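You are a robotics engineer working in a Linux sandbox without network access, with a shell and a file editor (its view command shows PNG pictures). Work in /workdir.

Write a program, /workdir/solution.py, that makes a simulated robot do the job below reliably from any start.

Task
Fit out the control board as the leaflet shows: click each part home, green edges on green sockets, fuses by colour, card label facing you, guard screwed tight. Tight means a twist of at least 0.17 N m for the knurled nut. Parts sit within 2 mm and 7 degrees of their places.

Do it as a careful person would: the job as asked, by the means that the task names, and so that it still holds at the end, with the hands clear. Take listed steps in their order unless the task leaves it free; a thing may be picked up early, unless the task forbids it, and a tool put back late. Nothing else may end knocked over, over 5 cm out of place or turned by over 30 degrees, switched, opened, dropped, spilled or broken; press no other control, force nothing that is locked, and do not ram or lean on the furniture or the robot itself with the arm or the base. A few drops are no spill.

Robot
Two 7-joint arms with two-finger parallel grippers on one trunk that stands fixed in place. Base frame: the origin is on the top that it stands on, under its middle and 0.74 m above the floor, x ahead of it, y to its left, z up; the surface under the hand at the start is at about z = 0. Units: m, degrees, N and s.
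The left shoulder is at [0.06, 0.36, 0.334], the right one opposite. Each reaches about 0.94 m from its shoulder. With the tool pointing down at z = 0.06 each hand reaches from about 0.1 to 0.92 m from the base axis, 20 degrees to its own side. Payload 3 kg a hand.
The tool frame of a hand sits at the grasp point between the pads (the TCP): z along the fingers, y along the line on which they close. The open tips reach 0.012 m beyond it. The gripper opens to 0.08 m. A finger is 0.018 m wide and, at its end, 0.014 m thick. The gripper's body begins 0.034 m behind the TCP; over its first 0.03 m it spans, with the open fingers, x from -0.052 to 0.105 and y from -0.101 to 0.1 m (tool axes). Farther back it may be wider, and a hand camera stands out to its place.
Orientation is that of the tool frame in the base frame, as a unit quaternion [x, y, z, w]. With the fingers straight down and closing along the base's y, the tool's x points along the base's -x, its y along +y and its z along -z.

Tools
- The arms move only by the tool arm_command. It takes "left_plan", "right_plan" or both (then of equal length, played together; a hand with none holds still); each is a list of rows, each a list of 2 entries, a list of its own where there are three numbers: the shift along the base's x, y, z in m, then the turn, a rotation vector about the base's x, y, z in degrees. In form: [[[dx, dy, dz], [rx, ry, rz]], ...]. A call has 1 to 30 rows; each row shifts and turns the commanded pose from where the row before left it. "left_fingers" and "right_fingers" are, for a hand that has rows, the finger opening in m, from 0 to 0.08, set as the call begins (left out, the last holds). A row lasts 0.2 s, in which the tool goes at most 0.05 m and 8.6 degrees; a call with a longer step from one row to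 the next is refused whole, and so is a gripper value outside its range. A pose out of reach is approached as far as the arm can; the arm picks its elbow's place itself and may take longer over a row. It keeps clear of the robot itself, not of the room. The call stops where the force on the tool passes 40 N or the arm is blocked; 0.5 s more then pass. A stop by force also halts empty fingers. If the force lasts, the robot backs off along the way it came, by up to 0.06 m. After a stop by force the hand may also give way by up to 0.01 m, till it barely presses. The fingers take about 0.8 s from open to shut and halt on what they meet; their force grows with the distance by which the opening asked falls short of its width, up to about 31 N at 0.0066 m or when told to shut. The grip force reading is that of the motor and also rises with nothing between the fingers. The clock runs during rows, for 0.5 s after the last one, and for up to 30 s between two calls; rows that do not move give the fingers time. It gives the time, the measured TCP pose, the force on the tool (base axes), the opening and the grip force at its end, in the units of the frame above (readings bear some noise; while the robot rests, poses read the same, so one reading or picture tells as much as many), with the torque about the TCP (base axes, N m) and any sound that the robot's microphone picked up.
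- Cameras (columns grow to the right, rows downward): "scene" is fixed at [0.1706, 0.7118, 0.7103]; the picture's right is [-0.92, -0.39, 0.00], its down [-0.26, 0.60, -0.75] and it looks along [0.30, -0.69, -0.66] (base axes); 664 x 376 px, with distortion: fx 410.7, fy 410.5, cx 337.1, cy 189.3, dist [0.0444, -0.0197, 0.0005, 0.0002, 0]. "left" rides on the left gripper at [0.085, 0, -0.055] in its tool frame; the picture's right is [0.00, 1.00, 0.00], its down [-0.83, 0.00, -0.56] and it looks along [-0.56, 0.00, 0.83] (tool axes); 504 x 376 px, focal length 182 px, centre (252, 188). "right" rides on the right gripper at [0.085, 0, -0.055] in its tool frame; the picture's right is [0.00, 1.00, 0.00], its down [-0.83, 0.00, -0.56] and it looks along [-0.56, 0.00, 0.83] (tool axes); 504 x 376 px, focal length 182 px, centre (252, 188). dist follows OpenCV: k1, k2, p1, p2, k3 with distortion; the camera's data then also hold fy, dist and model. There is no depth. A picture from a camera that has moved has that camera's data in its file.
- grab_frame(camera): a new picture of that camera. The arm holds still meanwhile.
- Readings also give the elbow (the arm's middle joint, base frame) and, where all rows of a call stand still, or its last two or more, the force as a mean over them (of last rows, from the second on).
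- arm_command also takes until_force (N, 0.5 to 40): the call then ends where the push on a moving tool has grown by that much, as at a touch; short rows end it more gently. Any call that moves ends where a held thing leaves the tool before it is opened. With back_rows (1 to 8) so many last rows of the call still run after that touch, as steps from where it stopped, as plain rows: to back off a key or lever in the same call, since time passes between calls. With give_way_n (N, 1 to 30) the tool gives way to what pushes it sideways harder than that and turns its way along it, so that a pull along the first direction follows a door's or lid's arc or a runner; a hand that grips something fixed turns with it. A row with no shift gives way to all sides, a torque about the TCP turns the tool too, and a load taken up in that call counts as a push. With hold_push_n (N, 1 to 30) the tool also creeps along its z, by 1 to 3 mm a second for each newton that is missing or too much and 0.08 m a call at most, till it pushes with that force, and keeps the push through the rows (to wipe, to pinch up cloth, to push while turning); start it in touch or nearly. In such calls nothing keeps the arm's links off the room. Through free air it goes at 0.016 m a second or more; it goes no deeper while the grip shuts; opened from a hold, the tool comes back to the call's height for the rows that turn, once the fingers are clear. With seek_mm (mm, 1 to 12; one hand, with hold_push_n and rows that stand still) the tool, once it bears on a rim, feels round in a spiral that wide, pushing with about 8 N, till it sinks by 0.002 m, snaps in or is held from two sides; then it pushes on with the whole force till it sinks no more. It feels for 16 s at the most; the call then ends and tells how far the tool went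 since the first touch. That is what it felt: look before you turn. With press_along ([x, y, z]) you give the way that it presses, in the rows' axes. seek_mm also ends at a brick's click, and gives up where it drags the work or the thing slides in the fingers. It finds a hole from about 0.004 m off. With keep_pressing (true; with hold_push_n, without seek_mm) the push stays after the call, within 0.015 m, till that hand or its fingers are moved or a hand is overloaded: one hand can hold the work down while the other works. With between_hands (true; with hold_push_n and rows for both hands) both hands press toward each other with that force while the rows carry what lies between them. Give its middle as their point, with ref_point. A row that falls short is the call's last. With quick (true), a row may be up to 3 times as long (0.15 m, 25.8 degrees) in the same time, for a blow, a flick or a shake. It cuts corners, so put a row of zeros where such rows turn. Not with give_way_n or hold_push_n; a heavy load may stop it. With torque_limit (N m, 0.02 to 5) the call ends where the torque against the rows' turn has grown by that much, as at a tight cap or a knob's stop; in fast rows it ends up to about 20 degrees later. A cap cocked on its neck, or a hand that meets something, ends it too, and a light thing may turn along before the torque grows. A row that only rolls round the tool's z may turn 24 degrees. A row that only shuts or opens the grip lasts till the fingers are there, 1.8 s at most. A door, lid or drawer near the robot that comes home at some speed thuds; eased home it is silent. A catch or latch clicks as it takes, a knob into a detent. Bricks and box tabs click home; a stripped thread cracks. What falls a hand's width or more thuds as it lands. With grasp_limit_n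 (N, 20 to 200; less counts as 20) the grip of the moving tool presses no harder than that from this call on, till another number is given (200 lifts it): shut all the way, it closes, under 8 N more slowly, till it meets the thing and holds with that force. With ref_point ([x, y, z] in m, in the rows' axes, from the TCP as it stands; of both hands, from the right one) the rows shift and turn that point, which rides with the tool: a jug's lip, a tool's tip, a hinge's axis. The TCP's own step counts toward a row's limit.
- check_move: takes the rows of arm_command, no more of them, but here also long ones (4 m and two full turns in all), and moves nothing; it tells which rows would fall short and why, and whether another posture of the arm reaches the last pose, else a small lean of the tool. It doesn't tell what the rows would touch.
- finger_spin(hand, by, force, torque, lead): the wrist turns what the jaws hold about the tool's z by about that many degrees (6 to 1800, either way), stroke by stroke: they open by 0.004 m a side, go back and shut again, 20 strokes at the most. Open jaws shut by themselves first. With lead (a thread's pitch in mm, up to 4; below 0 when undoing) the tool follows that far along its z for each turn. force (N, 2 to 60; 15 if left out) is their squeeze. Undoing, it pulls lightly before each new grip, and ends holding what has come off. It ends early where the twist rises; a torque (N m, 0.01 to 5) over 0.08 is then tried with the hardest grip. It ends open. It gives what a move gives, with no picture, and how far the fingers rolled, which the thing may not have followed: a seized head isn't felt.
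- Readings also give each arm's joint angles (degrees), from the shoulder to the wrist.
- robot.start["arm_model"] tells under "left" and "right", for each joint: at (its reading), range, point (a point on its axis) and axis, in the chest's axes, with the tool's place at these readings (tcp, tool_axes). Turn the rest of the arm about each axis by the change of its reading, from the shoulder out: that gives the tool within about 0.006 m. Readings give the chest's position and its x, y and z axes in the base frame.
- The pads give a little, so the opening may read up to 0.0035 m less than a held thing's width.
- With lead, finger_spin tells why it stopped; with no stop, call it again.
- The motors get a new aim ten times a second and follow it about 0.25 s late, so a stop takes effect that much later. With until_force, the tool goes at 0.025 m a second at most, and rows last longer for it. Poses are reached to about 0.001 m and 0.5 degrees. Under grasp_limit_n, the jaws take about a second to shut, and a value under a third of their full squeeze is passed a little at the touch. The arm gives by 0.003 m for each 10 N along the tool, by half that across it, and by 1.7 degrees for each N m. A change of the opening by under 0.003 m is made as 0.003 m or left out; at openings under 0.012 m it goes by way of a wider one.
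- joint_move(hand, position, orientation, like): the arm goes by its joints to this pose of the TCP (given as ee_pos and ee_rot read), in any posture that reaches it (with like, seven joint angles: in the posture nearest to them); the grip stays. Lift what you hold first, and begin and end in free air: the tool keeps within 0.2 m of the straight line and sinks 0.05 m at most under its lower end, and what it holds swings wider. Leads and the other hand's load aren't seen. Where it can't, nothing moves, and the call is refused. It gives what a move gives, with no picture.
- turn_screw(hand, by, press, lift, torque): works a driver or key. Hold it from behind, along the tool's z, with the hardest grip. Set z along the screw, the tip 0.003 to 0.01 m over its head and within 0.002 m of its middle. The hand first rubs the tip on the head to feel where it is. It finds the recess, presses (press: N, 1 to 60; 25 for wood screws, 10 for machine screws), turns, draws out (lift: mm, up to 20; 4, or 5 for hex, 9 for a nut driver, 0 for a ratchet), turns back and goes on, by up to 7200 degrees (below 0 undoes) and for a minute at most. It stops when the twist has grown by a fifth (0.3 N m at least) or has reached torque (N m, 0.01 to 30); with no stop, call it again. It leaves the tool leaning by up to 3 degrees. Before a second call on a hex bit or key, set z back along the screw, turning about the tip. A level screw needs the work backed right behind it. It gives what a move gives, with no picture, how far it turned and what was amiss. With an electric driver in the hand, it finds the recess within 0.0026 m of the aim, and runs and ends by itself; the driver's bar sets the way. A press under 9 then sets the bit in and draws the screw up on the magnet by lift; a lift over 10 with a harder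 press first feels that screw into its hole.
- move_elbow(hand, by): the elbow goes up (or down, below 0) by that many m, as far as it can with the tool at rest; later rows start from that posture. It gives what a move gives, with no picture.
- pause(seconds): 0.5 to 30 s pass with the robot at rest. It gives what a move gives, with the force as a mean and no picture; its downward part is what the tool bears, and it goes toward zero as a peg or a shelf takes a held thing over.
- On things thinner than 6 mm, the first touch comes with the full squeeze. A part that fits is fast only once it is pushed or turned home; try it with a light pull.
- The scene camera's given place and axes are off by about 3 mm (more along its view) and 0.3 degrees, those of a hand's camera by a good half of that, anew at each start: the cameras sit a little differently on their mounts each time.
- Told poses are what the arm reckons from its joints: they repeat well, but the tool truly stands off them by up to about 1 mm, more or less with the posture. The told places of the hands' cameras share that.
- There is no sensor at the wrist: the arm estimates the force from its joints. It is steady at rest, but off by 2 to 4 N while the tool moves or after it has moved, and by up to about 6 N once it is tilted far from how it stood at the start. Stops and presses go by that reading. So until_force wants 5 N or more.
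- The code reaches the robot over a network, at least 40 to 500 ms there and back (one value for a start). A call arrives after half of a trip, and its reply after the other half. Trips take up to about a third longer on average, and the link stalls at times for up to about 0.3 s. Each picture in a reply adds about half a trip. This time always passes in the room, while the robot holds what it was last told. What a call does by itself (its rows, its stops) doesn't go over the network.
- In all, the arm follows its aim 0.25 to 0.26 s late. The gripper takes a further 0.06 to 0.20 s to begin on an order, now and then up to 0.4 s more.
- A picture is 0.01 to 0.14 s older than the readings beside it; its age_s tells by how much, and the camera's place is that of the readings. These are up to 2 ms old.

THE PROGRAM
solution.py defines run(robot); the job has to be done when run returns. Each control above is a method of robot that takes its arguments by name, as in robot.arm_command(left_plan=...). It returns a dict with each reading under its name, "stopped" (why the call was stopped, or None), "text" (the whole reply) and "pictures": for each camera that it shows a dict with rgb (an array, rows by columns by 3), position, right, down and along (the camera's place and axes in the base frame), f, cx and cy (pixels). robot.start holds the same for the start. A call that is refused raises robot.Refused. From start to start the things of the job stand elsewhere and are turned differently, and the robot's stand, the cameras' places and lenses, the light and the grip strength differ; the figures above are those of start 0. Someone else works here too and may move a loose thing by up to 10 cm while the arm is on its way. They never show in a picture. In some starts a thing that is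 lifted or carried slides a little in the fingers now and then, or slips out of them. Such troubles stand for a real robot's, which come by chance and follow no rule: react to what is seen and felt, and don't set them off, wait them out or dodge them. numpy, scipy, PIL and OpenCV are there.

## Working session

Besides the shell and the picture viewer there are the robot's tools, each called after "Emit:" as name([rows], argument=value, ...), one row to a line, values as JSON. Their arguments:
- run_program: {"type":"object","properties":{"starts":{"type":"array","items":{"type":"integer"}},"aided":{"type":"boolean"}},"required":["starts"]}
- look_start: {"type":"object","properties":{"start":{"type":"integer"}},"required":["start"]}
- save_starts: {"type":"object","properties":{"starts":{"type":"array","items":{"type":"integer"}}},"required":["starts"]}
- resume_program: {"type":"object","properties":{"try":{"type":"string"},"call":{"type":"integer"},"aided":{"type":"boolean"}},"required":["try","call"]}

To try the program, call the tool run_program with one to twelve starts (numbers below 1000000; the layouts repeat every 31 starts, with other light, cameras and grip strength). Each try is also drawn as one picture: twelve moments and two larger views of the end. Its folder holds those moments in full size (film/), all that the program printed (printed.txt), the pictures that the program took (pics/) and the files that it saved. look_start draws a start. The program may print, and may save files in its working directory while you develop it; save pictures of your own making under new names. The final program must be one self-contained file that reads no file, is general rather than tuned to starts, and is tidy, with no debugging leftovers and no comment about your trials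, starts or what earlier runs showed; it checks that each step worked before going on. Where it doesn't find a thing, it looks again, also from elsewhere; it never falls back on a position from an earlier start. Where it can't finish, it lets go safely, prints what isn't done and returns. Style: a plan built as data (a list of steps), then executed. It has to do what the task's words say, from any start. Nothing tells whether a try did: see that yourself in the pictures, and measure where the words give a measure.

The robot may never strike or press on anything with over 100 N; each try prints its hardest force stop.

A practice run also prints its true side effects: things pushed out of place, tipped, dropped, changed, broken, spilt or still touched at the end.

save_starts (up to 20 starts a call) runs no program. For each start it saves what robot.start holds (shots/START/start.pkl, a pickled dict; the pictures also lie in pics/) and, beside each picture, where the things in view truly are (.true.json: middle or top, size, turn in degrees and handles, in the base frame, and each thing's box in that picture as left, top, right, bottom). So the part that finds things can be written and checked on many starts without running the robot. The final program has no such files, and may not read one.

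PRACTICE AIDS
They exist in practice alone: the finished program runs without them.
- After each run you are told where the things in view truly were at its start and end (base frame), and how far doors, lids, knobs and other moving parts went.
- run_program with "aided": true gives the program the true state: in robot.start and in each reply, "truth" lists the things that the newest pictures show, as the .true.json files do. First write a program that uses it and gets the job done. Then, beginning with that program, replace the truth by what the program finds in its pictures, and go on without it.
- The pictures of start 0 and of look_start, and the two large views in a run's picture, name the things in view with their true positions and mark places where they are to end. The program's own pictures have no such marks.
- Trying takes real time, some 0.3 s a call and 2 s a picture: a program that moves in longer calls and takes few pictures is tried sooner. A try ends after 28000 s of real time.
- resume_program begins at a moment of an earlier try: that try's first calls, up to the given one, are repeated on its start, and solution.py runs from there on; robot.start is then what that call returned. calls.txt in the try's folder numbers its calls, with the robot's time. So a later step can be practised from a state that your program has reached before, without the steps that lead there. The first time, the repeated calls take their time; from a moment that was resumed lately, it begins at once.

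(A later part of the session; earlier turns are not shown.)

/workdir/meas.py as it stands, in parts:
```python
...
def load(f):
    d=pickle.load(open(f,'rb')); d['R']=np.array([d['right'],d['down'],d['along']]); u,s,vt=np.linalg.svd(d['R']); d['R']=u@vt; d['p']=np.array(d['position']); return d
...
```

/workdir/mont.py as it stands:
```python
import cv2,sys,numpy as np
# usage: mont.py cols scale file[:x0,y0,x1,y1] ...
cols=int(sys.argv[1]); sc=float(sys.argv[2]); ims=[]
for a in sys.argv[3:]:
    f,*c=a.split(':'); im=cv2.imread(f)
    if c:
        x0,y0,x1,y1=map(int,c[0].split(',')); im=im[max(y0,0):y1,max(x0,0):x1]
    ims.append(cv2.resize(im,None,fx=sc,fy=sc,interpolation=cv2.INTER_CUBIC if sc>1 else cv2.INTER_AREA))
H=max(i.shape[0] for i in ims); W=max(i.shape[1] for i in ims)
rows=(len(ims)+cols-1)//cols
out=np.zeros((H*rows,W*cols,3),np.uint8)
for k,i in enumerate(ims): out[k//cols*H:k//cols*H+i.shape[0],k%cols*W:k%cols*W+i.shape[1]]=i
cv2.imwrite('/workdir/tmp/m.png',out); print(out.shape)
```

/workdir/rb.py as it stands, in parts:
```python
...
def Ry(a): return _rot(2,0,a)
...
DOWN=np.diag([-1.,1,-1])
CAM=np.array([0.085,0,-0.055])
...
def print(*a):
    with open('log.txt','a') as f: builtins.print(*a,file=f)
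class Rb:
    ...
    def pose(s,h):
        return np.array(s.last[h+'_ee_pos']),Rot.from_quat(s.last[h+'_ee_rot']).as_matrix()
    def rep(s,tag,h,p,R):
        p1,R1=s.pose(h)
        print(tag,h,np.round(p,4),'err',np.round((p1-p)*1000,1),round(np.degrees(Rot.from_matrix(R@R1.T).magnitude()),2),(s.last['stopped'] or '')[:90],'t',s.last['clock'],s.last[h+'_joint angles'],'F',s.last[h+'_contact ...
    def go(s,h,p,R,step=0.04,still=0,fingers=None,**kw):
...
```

```bash
cd /workdir; python3 mont.py 4 5 runs/009_start2/x_b4.png:215,205,290,285 runs/009_start2/x_b1.png:215,205,290,285 runs/009_start2/x_a4.png:215,225,290,305 runs/012_start2/x_f4.png:215,205,290,285 runs/012_start2/x_w0.png:215,205,290,285 runs/012_start2/x_w5.png:215,205,290,285 runs/012_start2/x_n0.png:215,205,290,285 runs/012_start2/x_c0.png:215,205,290,285; cp tmp/m.png tmp/m0.png; python3 mont.py 3 1 runs/012_start2/x_c5.png runs/012_start2/x_g5.png runs/012_start2/x_f5.png;  python3 -c "
import cv2,numpy as np
a=cv2.imread('tmp/m0.png');b=cv2.imread('tmp/m.png');a=np.pad(a,((0,0),(0,b.shape[1]-a.shape[1]),(0,0)));cv2.imwrite('tmp/m.png',np.vstack([a,b]))"
```

```text
(800, 1500, 3)
(376, 1512, 3)
```

View /workdir/tmp/m.png

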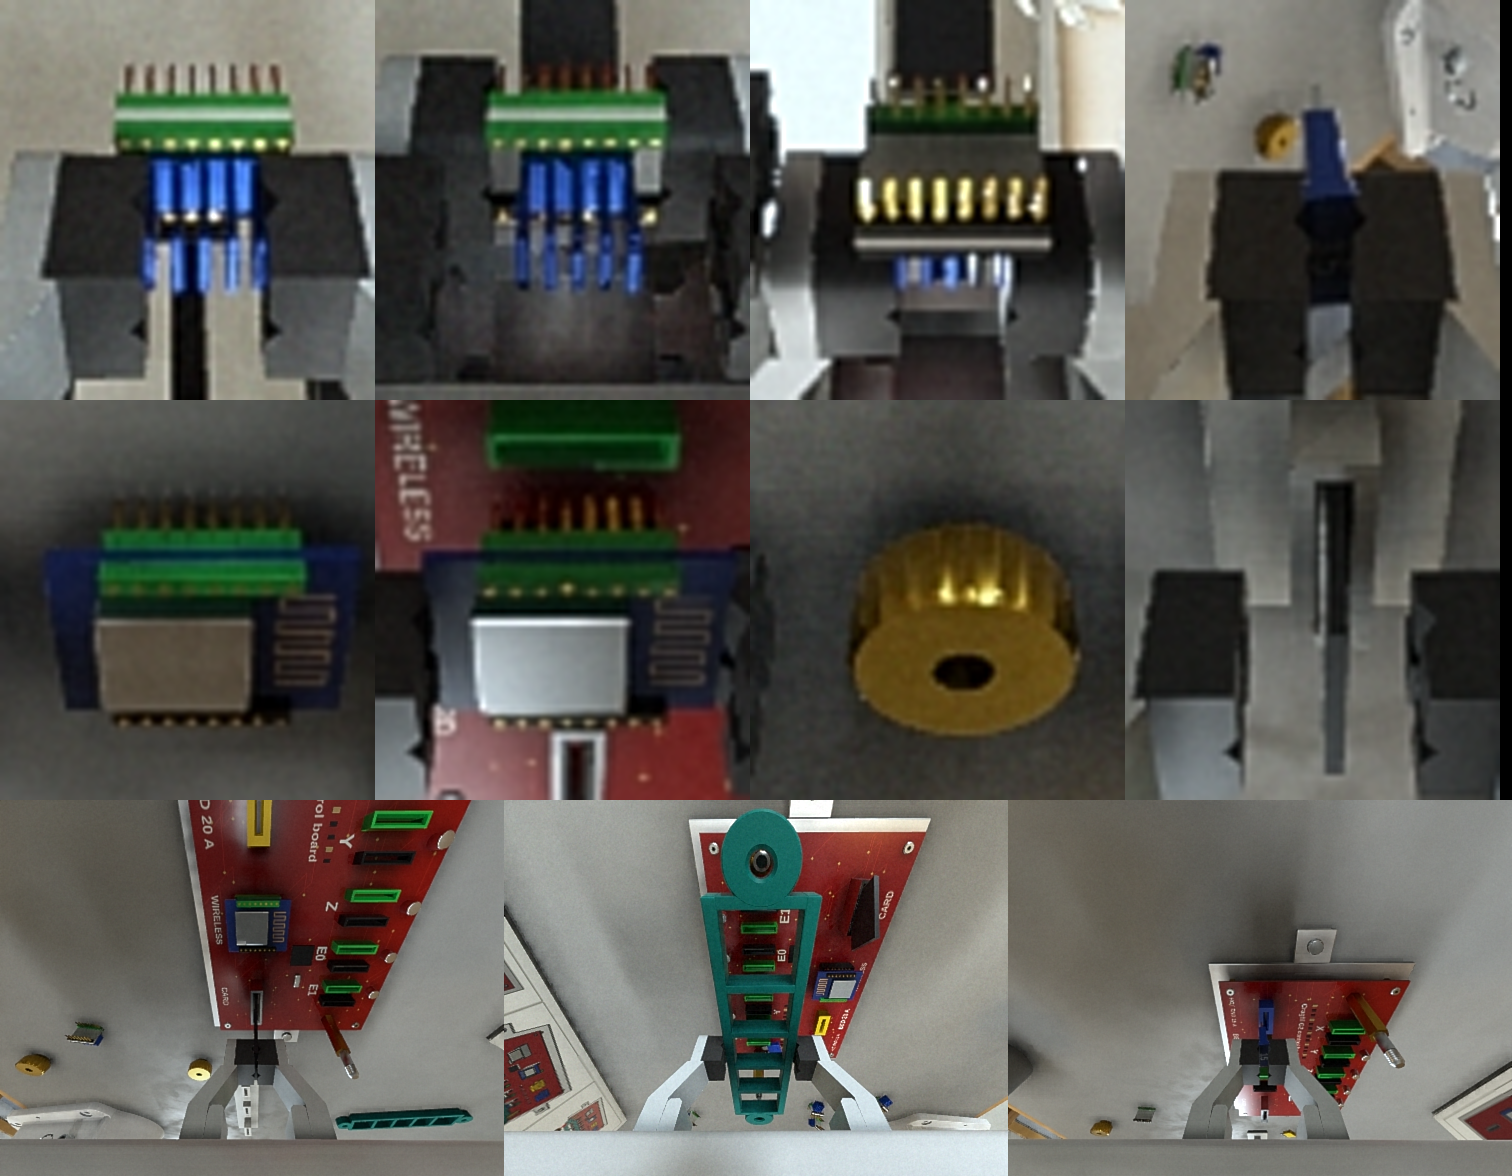

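```bash
cd /workdir; ls; cat base.py; cat rb.py | sed -n '/^class Rb/,$p'; cat meas.py; cat mont.py; cat lg.sh
```

```text
base.py
lg.sh
meas.py
mont.py
pics
rb.py
runs
shots
solution.py
start0
tmp
import numpy as np, cv2, pickle, time
from scipy.spatial.transform import Rotation as Rot
np.set_printoptions(precision=4,suppress=True,linewidth=170)
def _rot(i,j,a):
    a=np.radians(np.asarray(a,float)); R=np.zeros(a.shape+(3,3)); R[...,3-i-j,3-i-j]=1
    R[...,i,i]=R[...,j,j]=np.cos(a); R[...,j,i]=np.sin(a); R[...,i,j]=-np.sin(a); return R
def Rx(a): return _rot(1,2,a)
def Ry(a): return _rot(2,0,a)
def Rz(a): return _rot(0,1,a)
DOWN=np.diag([-1.,1,-1])
CAM=np.array([0.085,0,-0.055])
CR=np.array([[0,1,0],[-0.827,0,-0.562],[-0.562,0,0.827]]); CR=CR/np.linalg.norm(CR,axis=1)[:,None]
SH={'left':np.array([0.06,0.36,0.334]),'right':np.array([0.06,-0.36,0.334])}
SG={'left':np.array([-1,1,-1,1,-1,1,-1.]),'right':np.ones(7)}
LIM=np.array([[-164,164],[-99,99],[-164,164],[6,174],[-164,164],[-33,179],[-209,119.]])
def fk(h,q):
    q=np.asarray(q,float)*SG[h]
    R3=Rz(q[...,0])@Ry(q[...,1])@Rz(q[...,2]); E=SH[h]+R3@[0.0825,0,0.316]
    R4=R3@Ry(q[...,3]); W=E+R4@[-0.0825,0,0.384]
    R6=R4@Rz(q[...,4])@Ry(q[...,5])
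    return W+R6@[-0.088,0,0.207],R6@Rz(q[...,6]),E,W
def ik(h,p,R,step=1.0):
    q7=np.arange(LIM[6,0],LIM[6,1],step)*SG[h][6]
    R6=R@Rz(-q7); v=np.asarray(p)-R6@[-0.088,0,0.207]-SH[h]
    a,b=np.hypot(0.0825,0.316),np.hypot(0.0825,0.384)
    c=((v*v).sum(1)-a*a-b*b)/(2*a*b); ok=abs(c)<1
    q4=np.degrees(np.arccos(np.clip(c,-1,1))+np.arctan2(0.0825,0.316)+np.arctan2(0.0825,0.384))
    v4=np.array([-0.0825,0,0.384])+Ry(-q4)@[0.0825,0,0.316]; v6=np.einsum('nji,nj->ni',R6,v)
    s=-v6[:,1]/v4[:,0]; ok&=abs(s)<1; s=np.degrees(np.arcsin(np.clip(s,-1,1)))
    out=[]
    for q5 in (s,np.where(s>0,180,-180)-s):
        q6=np.degrees(np.arctan2(v4[:,0]*np.cos(np.radians(q5)),v4[:,2])-np.arctan2(v6[:,0],v6[:,2])); q6=(q6+107)%360-107
        R3=R6@Ry(-q6)@Rz(-q5)@Ry(-q4)
        for g in (1,-1):
            q1=np.degrees(np.arctan2(g*R3[:,1,2],g*R3[:,0,2])); q2=g*np.degrees(np.arccos(np.clip(R3[:,2,2],-1,1))); q3=np.degrees(np.arctan2(g*R3[:,2,1],-g*R3[:,2,0]))
            out.append(np.stack([q1,q2,q3,q4,q5,q6,q7],1)[ok]*SG[h])
    Q=np.vstack(out); return Q[((Q>LIM[:,0])&(Q<LIM[:,1])).all(1)]
def best(h,p,R,near=None):
    Q=ik(h,p,R)
    if not len(Q): return None
    m=np.minimum(Q-LIM[:,0],LIM[:,1]-Q); E=fk(h,Q)[2]
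    c=(np.maximum(0,12-m)**2).sum(1)*10+(Q[:,2]**2+Q[:,4]**2*0.5+Q[:,0]**2*.2)*0.02+(0.7-E[:,2])*100
    return Q[np.argmin(c)]
def look_pose(target,dist,yaw,tilt,off=0):
    R=Rz(yaw)@Ry(tilt)@DOWN
    al=R@Ry(off)@CR[2]
    cam=np.array(target)-al*dist
    return cam-R@CAM,R
class Rb:
    def __init__(s,robot):
        s.r=robot; s.last=robot.start; s.n=0
    def pose(s,h):
        return np.array(s.last[h+'_ee_pos']),Rot.from_quat(s.last[h+'_ee_rot']).as_matrix()
    def rep(s,tag,h,p,R):
        p1,R1=s.pose(h)
        print(tag,h,np.round(p,4),'err',np.round((p1-p)*1000,1),round(np.degrees(Rot.from_matrix(R@R1.T).magnitude()),2),s.last['stopped'],'t',s.last['clock'],s.last[h+'_joint angles'],'F',s.last[h+'_contact_force'],'op',s.last[h+'_opening'],s.last[h+'_grip_force'],[l for l in s.last['text'].split('\n') if not l.startswith(('left','right','chest','clock'))])
    def go(s,h,p,R,step=0.04,still=0,fingers=None,**kw):
        p0,R0=s.pose(h); p=np.array(p)
        d=p-p0; rv=Rot.from_matrix(R@R0.T).as_rotvec(degrees=True)
        n=int(max(1,np.ceil(np.linalg.norm(d)/step),np.ceil(np.linalg.norm(rv)/8)))
        rows=[[list(d/n),list(rv/n)]]*n+[[[0,0,0],[0,0,0]]]*still
        if fingers is not None: kw[h+'_fingers']=fingers
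        for i in range(0,len(rows),30):
            s.last=s.r.arm_command(**{h+'_plan':rows[i:i+30]},**kw)
        s.rep('go',h,p,R)
        return s.last
    def grip(s,h,w,n=5,**kw):
        s.last=s.r.arm_command(**{h+'_plan':[[[0,0,0],[0,0,0]]]*n,h+'_fingers':w},**kw); s.rep('grip',h,*s.pose(h))
    def jm(s,h,p,R):
        q=best(h,p,R)
        if q is None: print('NO IK',h,p); return False
        try: s.last=s.r.joint_move(hand=h,position=list(p),orientation=list(Rot.from_matrix(R).as_quat()),like=list(q))
        except s.r.Refused as e: print('REFUSED',h,p,q.round(),e); return False
        s.rep('jm '+str(q.round()),h,p,R); return True
    def pic(s,c,name):
        s.last=s.r.pause(seconds=0.5)
        r=s.r.grab_frame(camera=c)
        p=r['pictures'][c]
        cv2.imwrite(name+'.png',p['rgb'][:,:,::-1])
        pickle.dump(dict(p,truth=r.get('truth'),reads={k:v for k,v in s.last.items() if k not in('pictures',)}),open(name+'.pkl','wb'))
        return p
class Rb:
    def __init__(s,robot):
        s.r=robot; s.last=robot.start; s.n=0; s.cmd={h:s.pose(h) for h in SH}
    def pose(s,h):
        return np.array(s.last[h+'_ee_pos']),Rot.from_quat(s.last[h+'_ee_rot']).as_matrix()
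    def rep(s,tag,h,p,R):
        p1,R1=s.pose(h)
        print(tag,h,np.round(p,4),'err',np.round((p1-p)*1000,1),round(np.degrees(Rot.from_matrix(R@R1.T).magnitude()),2),(s.last['stopped'] or '')[:90],'t',s.last['clock'],s.last[h+'_joint angles'],'F',s.last[h+'_contact_force'],'op',s.last[h+'_opening'],s.last[h+'_grip_force'],[l for l in s.last['text'].split('\n') if not l.startswith(('left','right','chest','clock','stopped'))])
    def go(s,h,p,R,step=0.04,still=0,fingers=None,**kw):
        p0,R0=s.cmd[h]; p=np.array(p)
        d=p-p0; rv=Rot.from_matrix(R@R0.T).as_rotvec(degrees=True)
        n=int(max(1,np.ceil(np.linalg.norm(d)/step),np.ceil(np.linalg.norm(rv)/8)))
        rows=[[list(d/n),list(rv/n)]]*n+[[[0,0,0],[0,0,0]]]*still
        if fingers is not None: kw[h+'_fingers']=fingers
        for i in range(0,len(rows),30):
            s.last=s.r.arm_command(**{h+'_plan':rows[i:i+30]},**kw)
        s.cmd[h]=(p,R)
        if s.last['stopped']:
            pm,Rm=s.pose(h); s.cmd[h]=(p0+d*((pm-p0)@d)/(d@d),R) if 'line' in s.last['stopped'] else (pm,Rm)
        s.rep('go',h,p,R)
        return s.last
    def grip(s,h,w,n=5,**kw):
        s.last=s.r.arm_command(**{h+'_plan':[[[0,0,0],[0,0,0]]]*n,h+'_fingers':w},**kw); s.rep('grip',h,*s.pose(h))
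    def jm(s,h,p,R):
        q=best(h,p,R)
        if q is None: print('NO IK',h,p); return False
        try: s.last=s.r.joint_move(hand=h,position=list(p),orientation=list(Rot.from_matrix(R).as_quat()),like=list(q))
        except s.r.Refused as e: print('REFUSED',h,p,q.round(),e); return False
        s.cmd[h]=(np.array(p),R); s.rep('jm',h,p,R); return True
    def pic(s,c,name):
        s.last=s.r.pause(seconds=0.5)
        r=s.r.grab_frame(camera=c)
        p=r['pictures'][c]
        cv2.imwrite(name+'.png',p['rgb'][:,:,::-1])
        pickle.dump(dict(p,truth=r.get('truth'),reads={k:v for k,v in s.last.items() if k not in('pictures',)}),open(name+'.pkl','wb'))
        return p

    def truth(s,*names):
        r=s.r.grab_frame(camera='scene'); print('TRUTH',[(t['name'],t['centre'],t['yaw'],t['tilt']) for t in r['truth'] if t['centre'][2]>0.012 and t['name'].startswith(names)])
    def push(s,h,fmax=30,n=22):
        for i in range(n):
            s.last=s.r.arm_command(**{h+'_plan':[[[0,0,-0.0015],[0,0,0]],[[0,0,0],[0,0,0]]]}); s.cmd[h]=(s.cmd[h][0]-[0,0,0.0015],s.cmd[h][1])
            ex=[l for l in s.last['text'].split('\n') if not l.startswith(('left','right','chest','clock'))]
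            print('  push',round(s.pose(h)[0][2]*1e3,1),s.last[h+'_contact_force'][2],ex)
            if ex or s.last[h+'_contact_force'][2]>fmax: break
        p=s.cmd[h][0].copy(); p[2]=s.pose(h)[0][2]+0.0003; s.go(h,p,s.cmd[h][1],step=0.005)
from base import *
def load(f):
    d=pickle.load(open(f,'rb')); d['R']=np.array([d['right'],d['down'],d['along']]); u,s,vt=np.linalg.svd(d['R']); d['R']=u@vt; d['p']=np.array(d['position']); return d
def corr(d,x):
    e=dict(d); e['R']=Rot.from_rotvec(np.radians(x[3:6])).as_matrix()@d['R']; e['p']=d['p']+d['R'].T@(np.array(x[:3])*1e-3)
    if len(x)>6: e['f']=d['f']+x[6]
    return e
def proj(d,P):
    c=(P-d['p'])@d['R'].T; return np.stack([d['cx']+d['f']*c[...,0]/c[...,2],d['cy']+d['f']*c[...,1]/c[...,2]],-1)
def samp(d,P,im=None,off=-0.5):
    uv=(proj(d,P)+off).astype(np.float32); return cv2.remap(d['rgb'] if im is None else im,uv[...,0],uv[...,1],cv2.INTER_CUBIC)
def grid(c,yaw,xr,yr,z,res):
    # rows: +x at top; cols: +y at left
    X,Y=np.meshgrid(np.arange(xr[1],xr[0],-res),np.arange(yr[1],yr[0],-res),indexing='ij')
    return np.stack([X,Y,np.full_like(X,z)],-1)*1e-3@Rz(yaw).T+[c[0],c[1],0]
import cv2,sys,numpy as np
# usage: mont.py cols scale file[:x0,y0,x1,y1] ...
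cols=int(sys.argv[1]); sc=float(sys.argv[2]); ims=[]
for a in sys.argv[3:]:
    f,*c=a.split(':'); im=cv2.imread(f)
    if c:
        x0,y0,x1,y1=map(int,c[0].split(',')); im=im[max(y0,0):y1,max(x0,0):x1]
    ims.append(cv2.resize(im,None,fx=sc,fy=sc,interpolation=cv2.INTER_CUBIC if sc>1 else cv2.INTER_AREA))
H=max(i.shape[0] for i in ims); W=max(i.shape[1] for i in ims)
rows=(len(ims)+cols-1)//cols
out=np.zeros((H*rows,W*cols,3),np.uint8)
for k,i in enumerate(ims): out[k//cols*H:k//cols*H+i.shape[0],k%cols*W:k%cols*W+i.shape[1]]=i
cv2.imwrite('/workdir/tmp/m.png',out); print(out.shape)
sed -E 's/ t ([0-9.]+) \[[^]]*\]/ t\1/; s/\(the readings are from after the stop\)//g; s/; the commanded pose is now the measured one//g' $1 | cut -c1-${2:-330}
```

```bash
cd /workdir; ls runs; ls runs/006_start2 runs/007_start2 runs/012_start2 | head -150; ls shots/2 shots/2/pics; cat shots/2/pics/000_scene.true.json | head -80
```

```text
003_start2
004_start2
005_start2
006_start2
007_start2
008_start2
009_start2
010_start2
011_start2
012_start2
013_start2
014_start2
015_start2
016_start2
runs/006_start2:
calls.txt
film
film.png
pics
printed.txt
solution.py
x_b0.pkl
x_b0.png
x_b1.pkl
x_b1.png
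x_b2.pkl
x_b2.png
x_b3.pkl
x_b3.png
x_b4.pkl
x_b4.png
x_b5.pkl
x_b5.png
x_b6.pkl
x_b6.png
x_top.pkl
x_top.png

runs/007_start2:
calls.txt
film
film.png
log.txt
pics
printed.txt
solution.py
x_d0.pkl
x_d0.png
x_d2.pkl
x_d2.png
x_e0.pkl
x_e0.png
x_f0.pkl
x_f0.png
x_f1.pkl
x_f1.png
x_g0.pkl
x_g0.png
x_n0.pkl
x_n0.png
x_u0.pkl
x_u0.png
x_u1.pkl
x_u1.png
x_v0.pkl
x_v0.png
x_w0.pkl
x_w0.png
x_w1.pkl
x_w1.png
x_x0.pkl
x_x0.png

runs/012_start2:
calls.txt
film
film.png
log.txt
pics
printed.txt
solution.py
x_c0.pkl
x_c0.png
x_c5.pkl
x_c5.png
x_c6.pkl
x_c6.png
x_c7.pkl
x_c7.png
x_f0.pkl
x_f0.png
x_f1.pkl
x_f1.png
x_f2.pkl
x_f2.png
x_f3.pkl
x_f3.png
x_f4.pkl
x_f4.png
x_f5.pkl
x_f5.png
x_f6.pkl
x_f6.png
x_f7.pkl
x_f7.png
x_g0.pkl
x_g0.png
x_g5.pkl
x_g5.png
x_g6.pkl
x_g6.png
x_g7.pkl
x_g7.png
x_n0.pkl
x_n0.png
x_n1.pkl
x_n1.png
x_n2.pkl
x_n2.png
x_w0.pkl
x_w0.png
x_w5.pkl
x_w5.png
x_w6.pkl
x_w6.png
x_w7.pkl
x_w7.png
shots/2:
pics
start.pkl

shots/2/pics:
000_left.json
000_left.png
000_left.true.json
000_right.json
000_right.png
000_right.true.json
000_scene.json
000_scene.png
000_scene.true.json
{"time_s": 0.0, "things": [{"name": "driver guard", "centre": [0.509, -0.313, 0.005], "size": [0.193, 0.038, 0.01], "yaw": -173.0, "tilt": 0, "foot_top_z": [0.0, 0.01], "box": [454, 91, 480, 164]}, {"name": "stepper driver", "centre": [0.248, 0.232, 0.008], "size": [0.015, 0.02, 0.024], "yaw": -112.0, "tilt": 105, "foot_top_z": [-0.003, 0.018], "box": [222, 208, 235, 220]}, {"name": "stepper driver", "centre": [0.13, -0.122, 0.008], "size": [0.015, 0.02, 0.024], "yaw": -101.0, "tilt": 105, "foot_top_z": [-0.003, 0.018], "box": [376, 271, 389, 281]}, {"name": "stepper driver", "centre": [0.238, 0.29, 0.008], "size": [0.015, 0.02, 0.024], "yaw": 33.0, "tilt": 105, "foot_top_z": [-0.003, 0.018],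 "box": [198, 211, 209, 224]}, {"name": "stepper driver", "centre": [0.458, 0.268, 0.008], "size": [0.015, 0.02, 0.024], "yaw": 16.0, "tilt": 105, "foot_top_z": [-0.003, 0.018], "box": [222, 125, 231, 136]}, {"name": "stepper driver", "centre": [0.149, 0.214, 0.008], "size": [0.015, 0.02, 0.024], "yaw": -139.0, "tilt": 105, "foot_top_z": [-0.003, 0.018], "box": [224, 251, 236, 264]}, {"name": "fuse", "centre": [0.368, -0.259, 0.002], "size": [0.019, 0.005, 0.02], "yaw": -117.0, "tilt": 87, "foot_top_z": [-0.001, 0.005], "box": [439, 175, 448, 185]}, {"name": "fuse", "centre": [0.323, -0.207, 0.002], "size": [0.019, 0.005, 0.02], "yaw": 125.0, "tilt": 87, "foot_top_z": [-0.001, 0.005], "box": [416, 190, 427, 201]}, {"name": "wireless module", "centre": [0.427, 0.214, 0.007], "size": [0.026, 0.032, 0.014], "yaw": 22.0, "tilt": 0, "foot_top_z": [0.0, 0.014], "box": [239, 136, 255, 150]}, {"name": "memory card", "centre": [0.276, -0.321, 0.021], "size": [0.024, 0.002, 0.032], "yaw": -89.0, "tilt": 0, "foot_top_z": [0.005, 0.037], "box": [469, 213, 482, 217]}, {"name": "knurled nut", "centre": [0.05, -0.167, 0.007], "size": [0.025, 0.025, 0.014], "yaw": -49.0, "tilt": 0, "foot_top_z": [0.0, 0.014], "box": [396, 310, 409, 322]}, {"name": "knurled nut", "centre": [0.226, -0.175, 0.007], "size": [0.025, 0.025, 0.014], "yaw": 178.0, "tilt": 0, "foot_top_z": [0.0, 0.014], "box": [402, 229, 414, 241]}, {"name": "leaflet", "centre": [0.639, 0.06, 0.133], "size": [0.42, 0.193, 0.265], "yaw": -99.0, "tilt": 0, "foot_top_z": [0.0, 0.265], "box": [225, -1, 418, 121]}, {"name": "slot rack", "centre": [0.276, -0.271, 0.009], "size": [0.15, 0.032, 0.018], "yaw": -89.0, "tilt": 0, "foot_top_z": [0.0, 0.018], "box": [417, 209, 484, 226]}]}
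```

```bash
cd /workdir; python mont.py 2 1.6 runs/006_start2/x_b0.png runs/006_start2/x_b1.png runs/006_start2/x_b3.png runs/006_start2/x_top.png; cat tmp/a2.py; cat runs/006_start2/solution.py | sed -n '/^def run/,$p'
```

```text
(1204, 1612, 3)
import sys; sys.path.insert(0,'/workdir')
from meas import *
from scipy.optimize import least_squares
V=[load(f'runs/006_start2/x_b{i}.pkl') for i in range(7)]
c=(0.3,-0.005)
def feat(d,s):
    g=d['rgb'][:,:,1].astype(np.float32); f=cv2.GaussianBlur(g,(0,0),s)-cv2.GaussianBlur(g,(0,0),s*3)
    return f/np.sqrt(cv2.GaussianBlur(f*f,(0,0),6)+25)
G0=grid(c,0,(-70,70),(-110,110),0,0.5)
m=np.zeros(G0.shape[:2],bool)
m[208:226,30:420]=1; m[98:126,60:200]=1; m[82:98,100:345]=1
P=G0[m]; P=P[:len(P)//100*100].reshape(100,-1,3)
x=np.zeros(9); x[8]=12
for s in (3,2,1.2,0.7):
    F=[feat(d,s) for d in V]
    def res(x):
        I=np.array([samp(corr(d,np.r_[x[:6],0]),P+[0,0,x[8]*1e-3],f) for d,f in zip(V,F)])
        return np.r_[(I-I.mean(0)).ravel(),x[:3]*2,x[3:6]*20]
    def jac(x): return np.stack([(res(x+e*h)-res(x-e*h))/(2*h) for e,h in zip(np.eye(9),[.3,.3,.3,.1,.1,.1,1,1,.3])],1)
    r=least_squares(res,x,jac,max_nfev=15); x=r.x; print(s,x,r.cost)
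W=[corr(d,x[:6]) for d in V]
np.save('tmp/corr_r2.npy',x[:6])
# per view shifts on the plane
F=[feat(d,0.7) for d in V]; I=np.array([samp(d,P+[0,0,x[8]*1e-3],f) for d,f in zip(W,F)]); M=I.mean(0)
for d,f in zip(W,F):
    res=lambda y:(samp(d,P+[0,0,x[8]*1e-3]+y*1e-3,f)-M).ravel()
    print(least_squares(res,np.zeros(3),lambda y:np.stack([(res(y+e*.2)-res(y-e*.2))/.4 for e in np.eye(3)],1)).x)
def var(z,xr,yr):
    I=np.array([samp(d,grid(c,0,xr,yr,z,0.5)).astype(float) for d in W]); return np.abs(I-np.median(I,0)).mean()
for n,xr,yr in (('drv',(30,57),(-70,70)),('fuse',(-24,-10),(20,90)),('wl',(-30,-4),(-28,6)),('card',(-24,-10),(-88,-50)),('chip',(5,22),(-42,-24)),('cap',(62,72),(-70,70))):
    zs=np.arange(10,32,0.5); v=[var(z,xr,yr) for z in zs]; print(n,zs[np.argmin(v)])
I=np.array([samp(d,grid(c,0,(-50,80),(-105,100),21.5,0.15)) for d in W])
im=np.median(I,0).astype(np.uint8)
for v in range(-100,101,10):
    u=int((100-v)/0.15); cv2.line(im,(u,0),(u,8),(255,255,0)); cv2.putText(im,str(v),(u-10,22),0,0.4,(255,255,0))
for v in range(-50,81,10):
    u=int((80-v)/0.15); cv2.line(im,(0,u),(8,u),(255,255,0)); cv2.putText(im,str(v),(10,u+4),0,0.4,(255,255,0))
cv2.imwrite('tmp/m.png',im[:,:,::-1])
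def run(robot):
    b=Rb(robot)
    T=robot.start['truth']
    def th(n,i=0): return [t for t in T if t['name']==n][i]
    t0=time.time()
    h='left'
    b.jm(h,[0.3,0.0,0.3],DOWN); b.pic(h,'x_top')
    b.jm(h,[0.4,0.3,0.3],DOWN)
    h='right'
    b.jm(h,[0.3,-0.1,0.25],DOWN)
    bd=np.array([0.30,-0.005,0.02])
    for k,(y,t,d) in enumerate([(0,25,0.17),(0,0,0.17),(60,15,0.17),(90,15,0.17),(150,10,0.17),(-60,15,0.17),(-90,10,0.17)]):
        p,R=look_pose(bd,d,y,t,10)
        if b.jm(h,p+[0,0,0.05],R):
            b.go(h,p,R); b.pic(h,f'x_b{k}'); b.go(h,p+[0,0,0.05],R)
    print(time.time()-t0)
    d=th('stepper driver',2); c=d['centre']
    for k,y in enumerate((33,123,213)):
        p,R=look_pose(c,0.075,y,0,30)
        if b.jm(h,p+[0,0,0.12],R):
            b.go(h,p,R); b.pic(h,f'x_d{k}'); b.go(h,p+[0,0,0.12],R)
    b.jm(h,[0.4,-0.3,0.3],DOWN)
    print(time.time()-t0)
```

View /workdir/tmp/m.png

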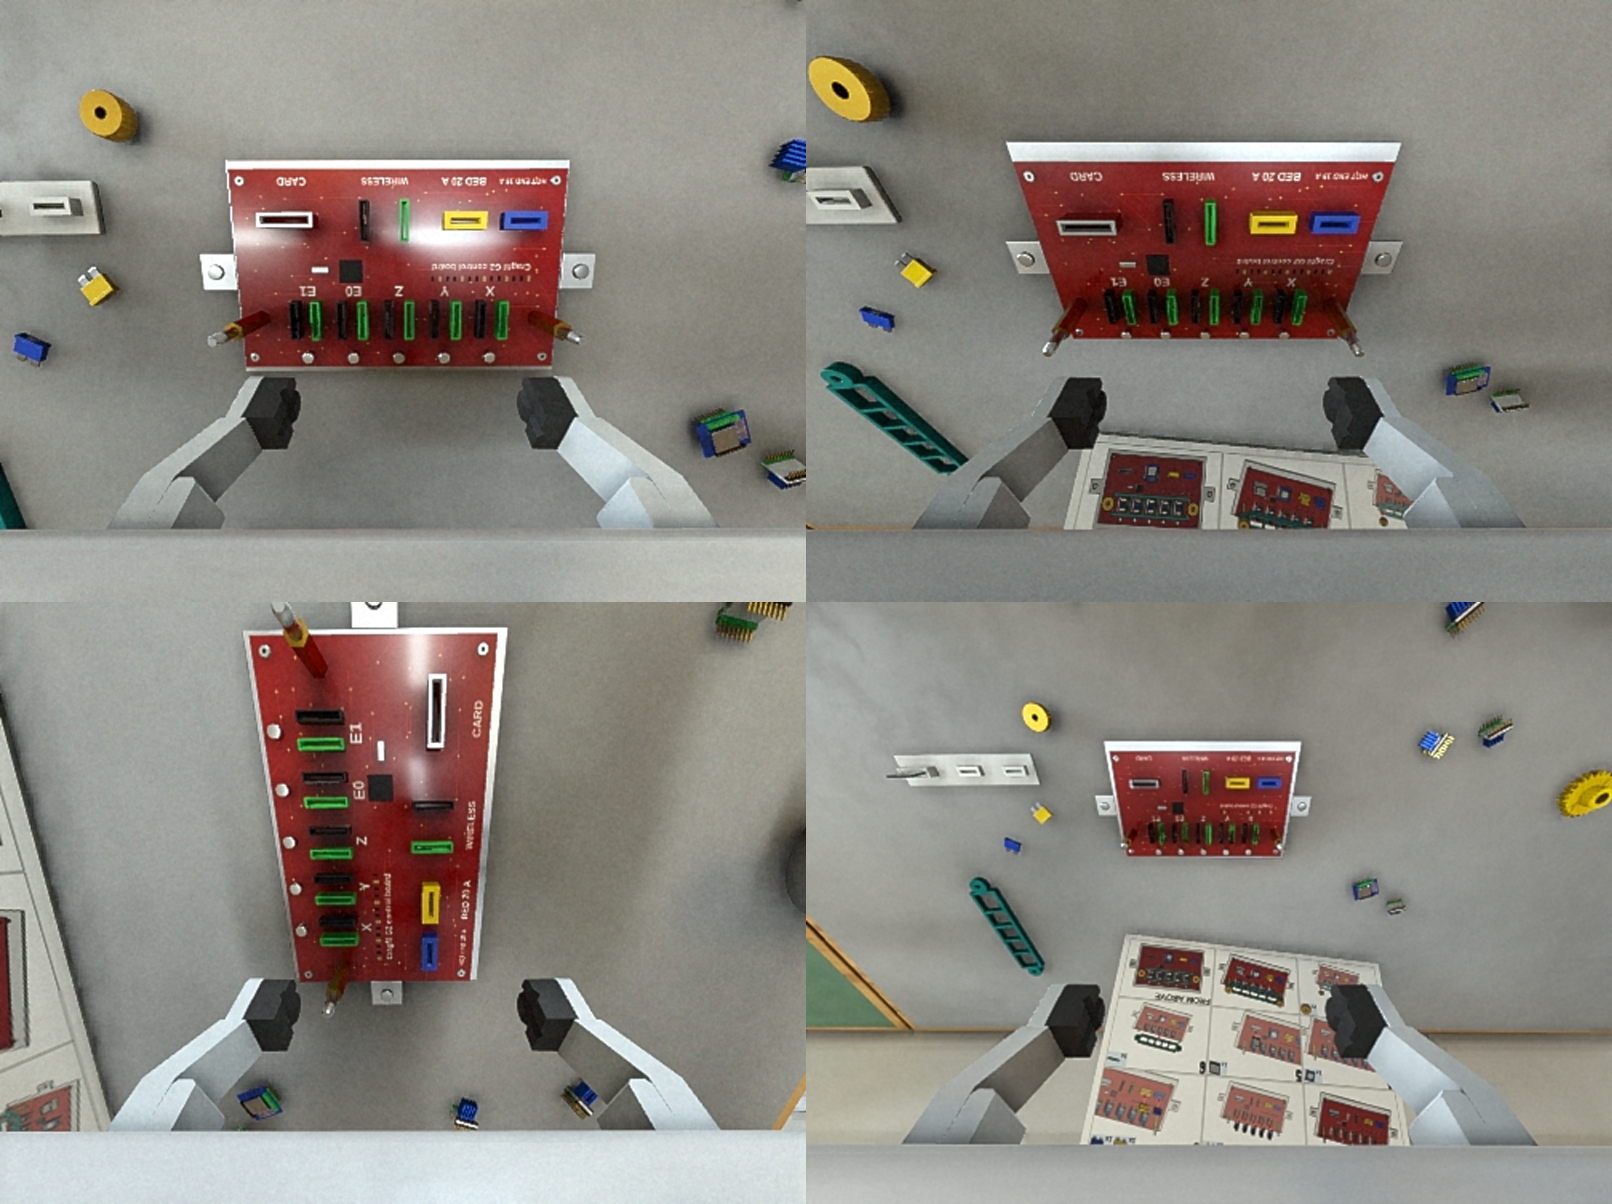

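View /workdir/start0/pics/000_scene.png

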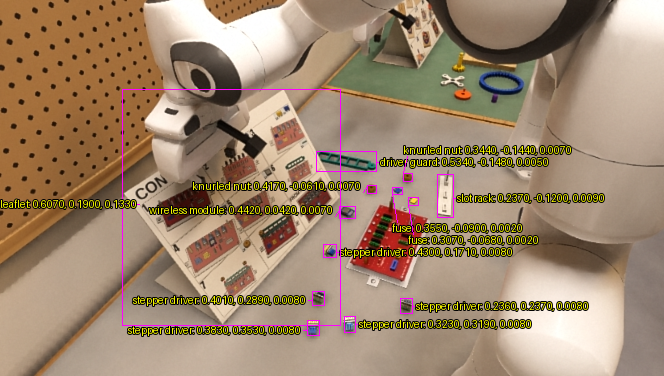

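```bash
cd /workdir; cat > tmp/sv.py <<'EOF'
def both(b,tg,still=0):
    n=1; D={}
    for h,(p,R) in tg.items():
        p0,R0=b.cmd[h]; d=np.array(p)-p0; rv=Rot.from_matrix(R@R0.T).as_rotvec(degrees=True); D[h]=(d,rv)
        n=int(max(n,np.ceil(np.linalg.norm(d)/0.048),np.ceil(np.linalg.norm(rv)/8.4)))
    b.last=b.r.arm_command(**{h+'_plan':[[list(d/n),list(rv/n)]]*n+[[[0,0,0],[0,0,0]]]*still for h,(d,rv) in D.items()})
    for h,(p,R) in tg.items():
        b.cmd[h]=(np.array(p),R)
        e=np.linalg.norm(b.pose(h)[0]-p)
        if e>0.003 or b.last['stopped']: b.rep('short',h,p,R)
def snap(b,c,name):
    r=b.r.grab_frame(camera=c); p=r['pictures'][c]
    cv2.imwrite(name+'.png',p['rgb'][:,:,::-1])
    pickle.dump(dict(p,truth=r.get('truth'),reads={k:v for k,v in b.last.items() if k not in('pictures',)}),open(name+'.pkl','wb'))
def run(robot):
    b=Rb(robot); t0=time.time()
    S={'left':1,'right':-1}
    both(b,{h:(b.cmd[h][0]*[1,1,0]+[-0.03,0,0.34],b.cmd[h][1]) for h in S})
    R=Ry(34.2)@DOWN
    for k,(x,y,z) in enumerate([(0.40,0.42,0.38),(0.40,0.15,0.38),(0.27,0.15,0.27),(0.27,0.42,0.27)]):
        both(b,{h:(np.array([x,y*S[h],z])-R@CAM,R) for h in S},still=1)
        for h in S: snap(b,h,f'x_s{k}{h[0]}')
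    pic=pickle.load(open('x_s2l.pkl','rb')); im=pic['rgb'].astype(float)
    m=((im[...,0]>1.8*im[...,1])&(im[...,0]>1.6*im[...,2])&(im[...,0]>50)).astype(np.uint8); m[237:]=0
    m=cv2.morphologyEx(m,cv2.MORPH_CLOSE,np.ones((9,9)))
    n,L,st,ce=cv2.connectedComponentsWithStats(m); k=1+np.argmax(st[1:,4]); u,v=ce[k]
    ray=np.array(pic['along'])+np.array(pic['right'])*(u-252)/182+np.array(pic['down'])*(v-188)/182
    c=np.array(pic['position']); c=c+ray*(0.014-c[2])/ray[2]
    h='left'; R=Ry(20)@DOWN
    b.go(h,np.array([c[0]-0.01,c[1],0.26])-R@CAM,R); b.go(h,np.array([c[0]-0.01,c[1],0.19])-R@CAM,R,still=1); snap(b,h,'x_bl')
    print(c,time.time()-t0)
EOF
cat rb.py tmp/sv.py > solution.py; sed -n 1,12p rb.py | cut -c1-150; grep -n "def print" -A6 rb.py
```

```text
import numpy as np, cv2, pickle, time
from scipy.spatial.transform import Rotation as Rot
np.set_printoptions(precision=4,suppress=True,linewidth=170)
def _rot(i,j,a):
    a=np.radians(np.asarray(a,float)); R=np.zeros(a.shape+(3,3)); R[...,3-i-j,3-i-j]=1
    R[...,i,i]=R[...,j,j]=np.cos(a); R[...,j,i]=np.sin(a); R[...,i,j]=-np.sin(a); return R
def Rx(a): return _rot(1,2,a)
def Ry(a): return _rot(2,0,a)
def Rz(a): return _rot(0,1,a)
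DOWN=np.diag([-1.,1,-1])
CAM=np.array([0.085,0,-0.055])
CR=np.array([[0,1,0],[-0.827,0,-0.562],[-0.562,0,0.827]]); CR=CR/np.linalg.norm(CR,axis=1)[:,None]
51:def print(*a):
52-    with open('log.txt','a') as f: builtins.print(*a,file=f)
53-class Rb:
54-    def __init__(s,robot):
55-        s.r=robot; s.last=robot.start; s.n=0; s.cmd={h:s.pose(h) for h in SH}
56-    def pose(s,h):
57-        return np.array(s.last[h+'_ee_pos']),Rot.from_quat(s.last[h+'_ee_rot']).as_matrix()
```

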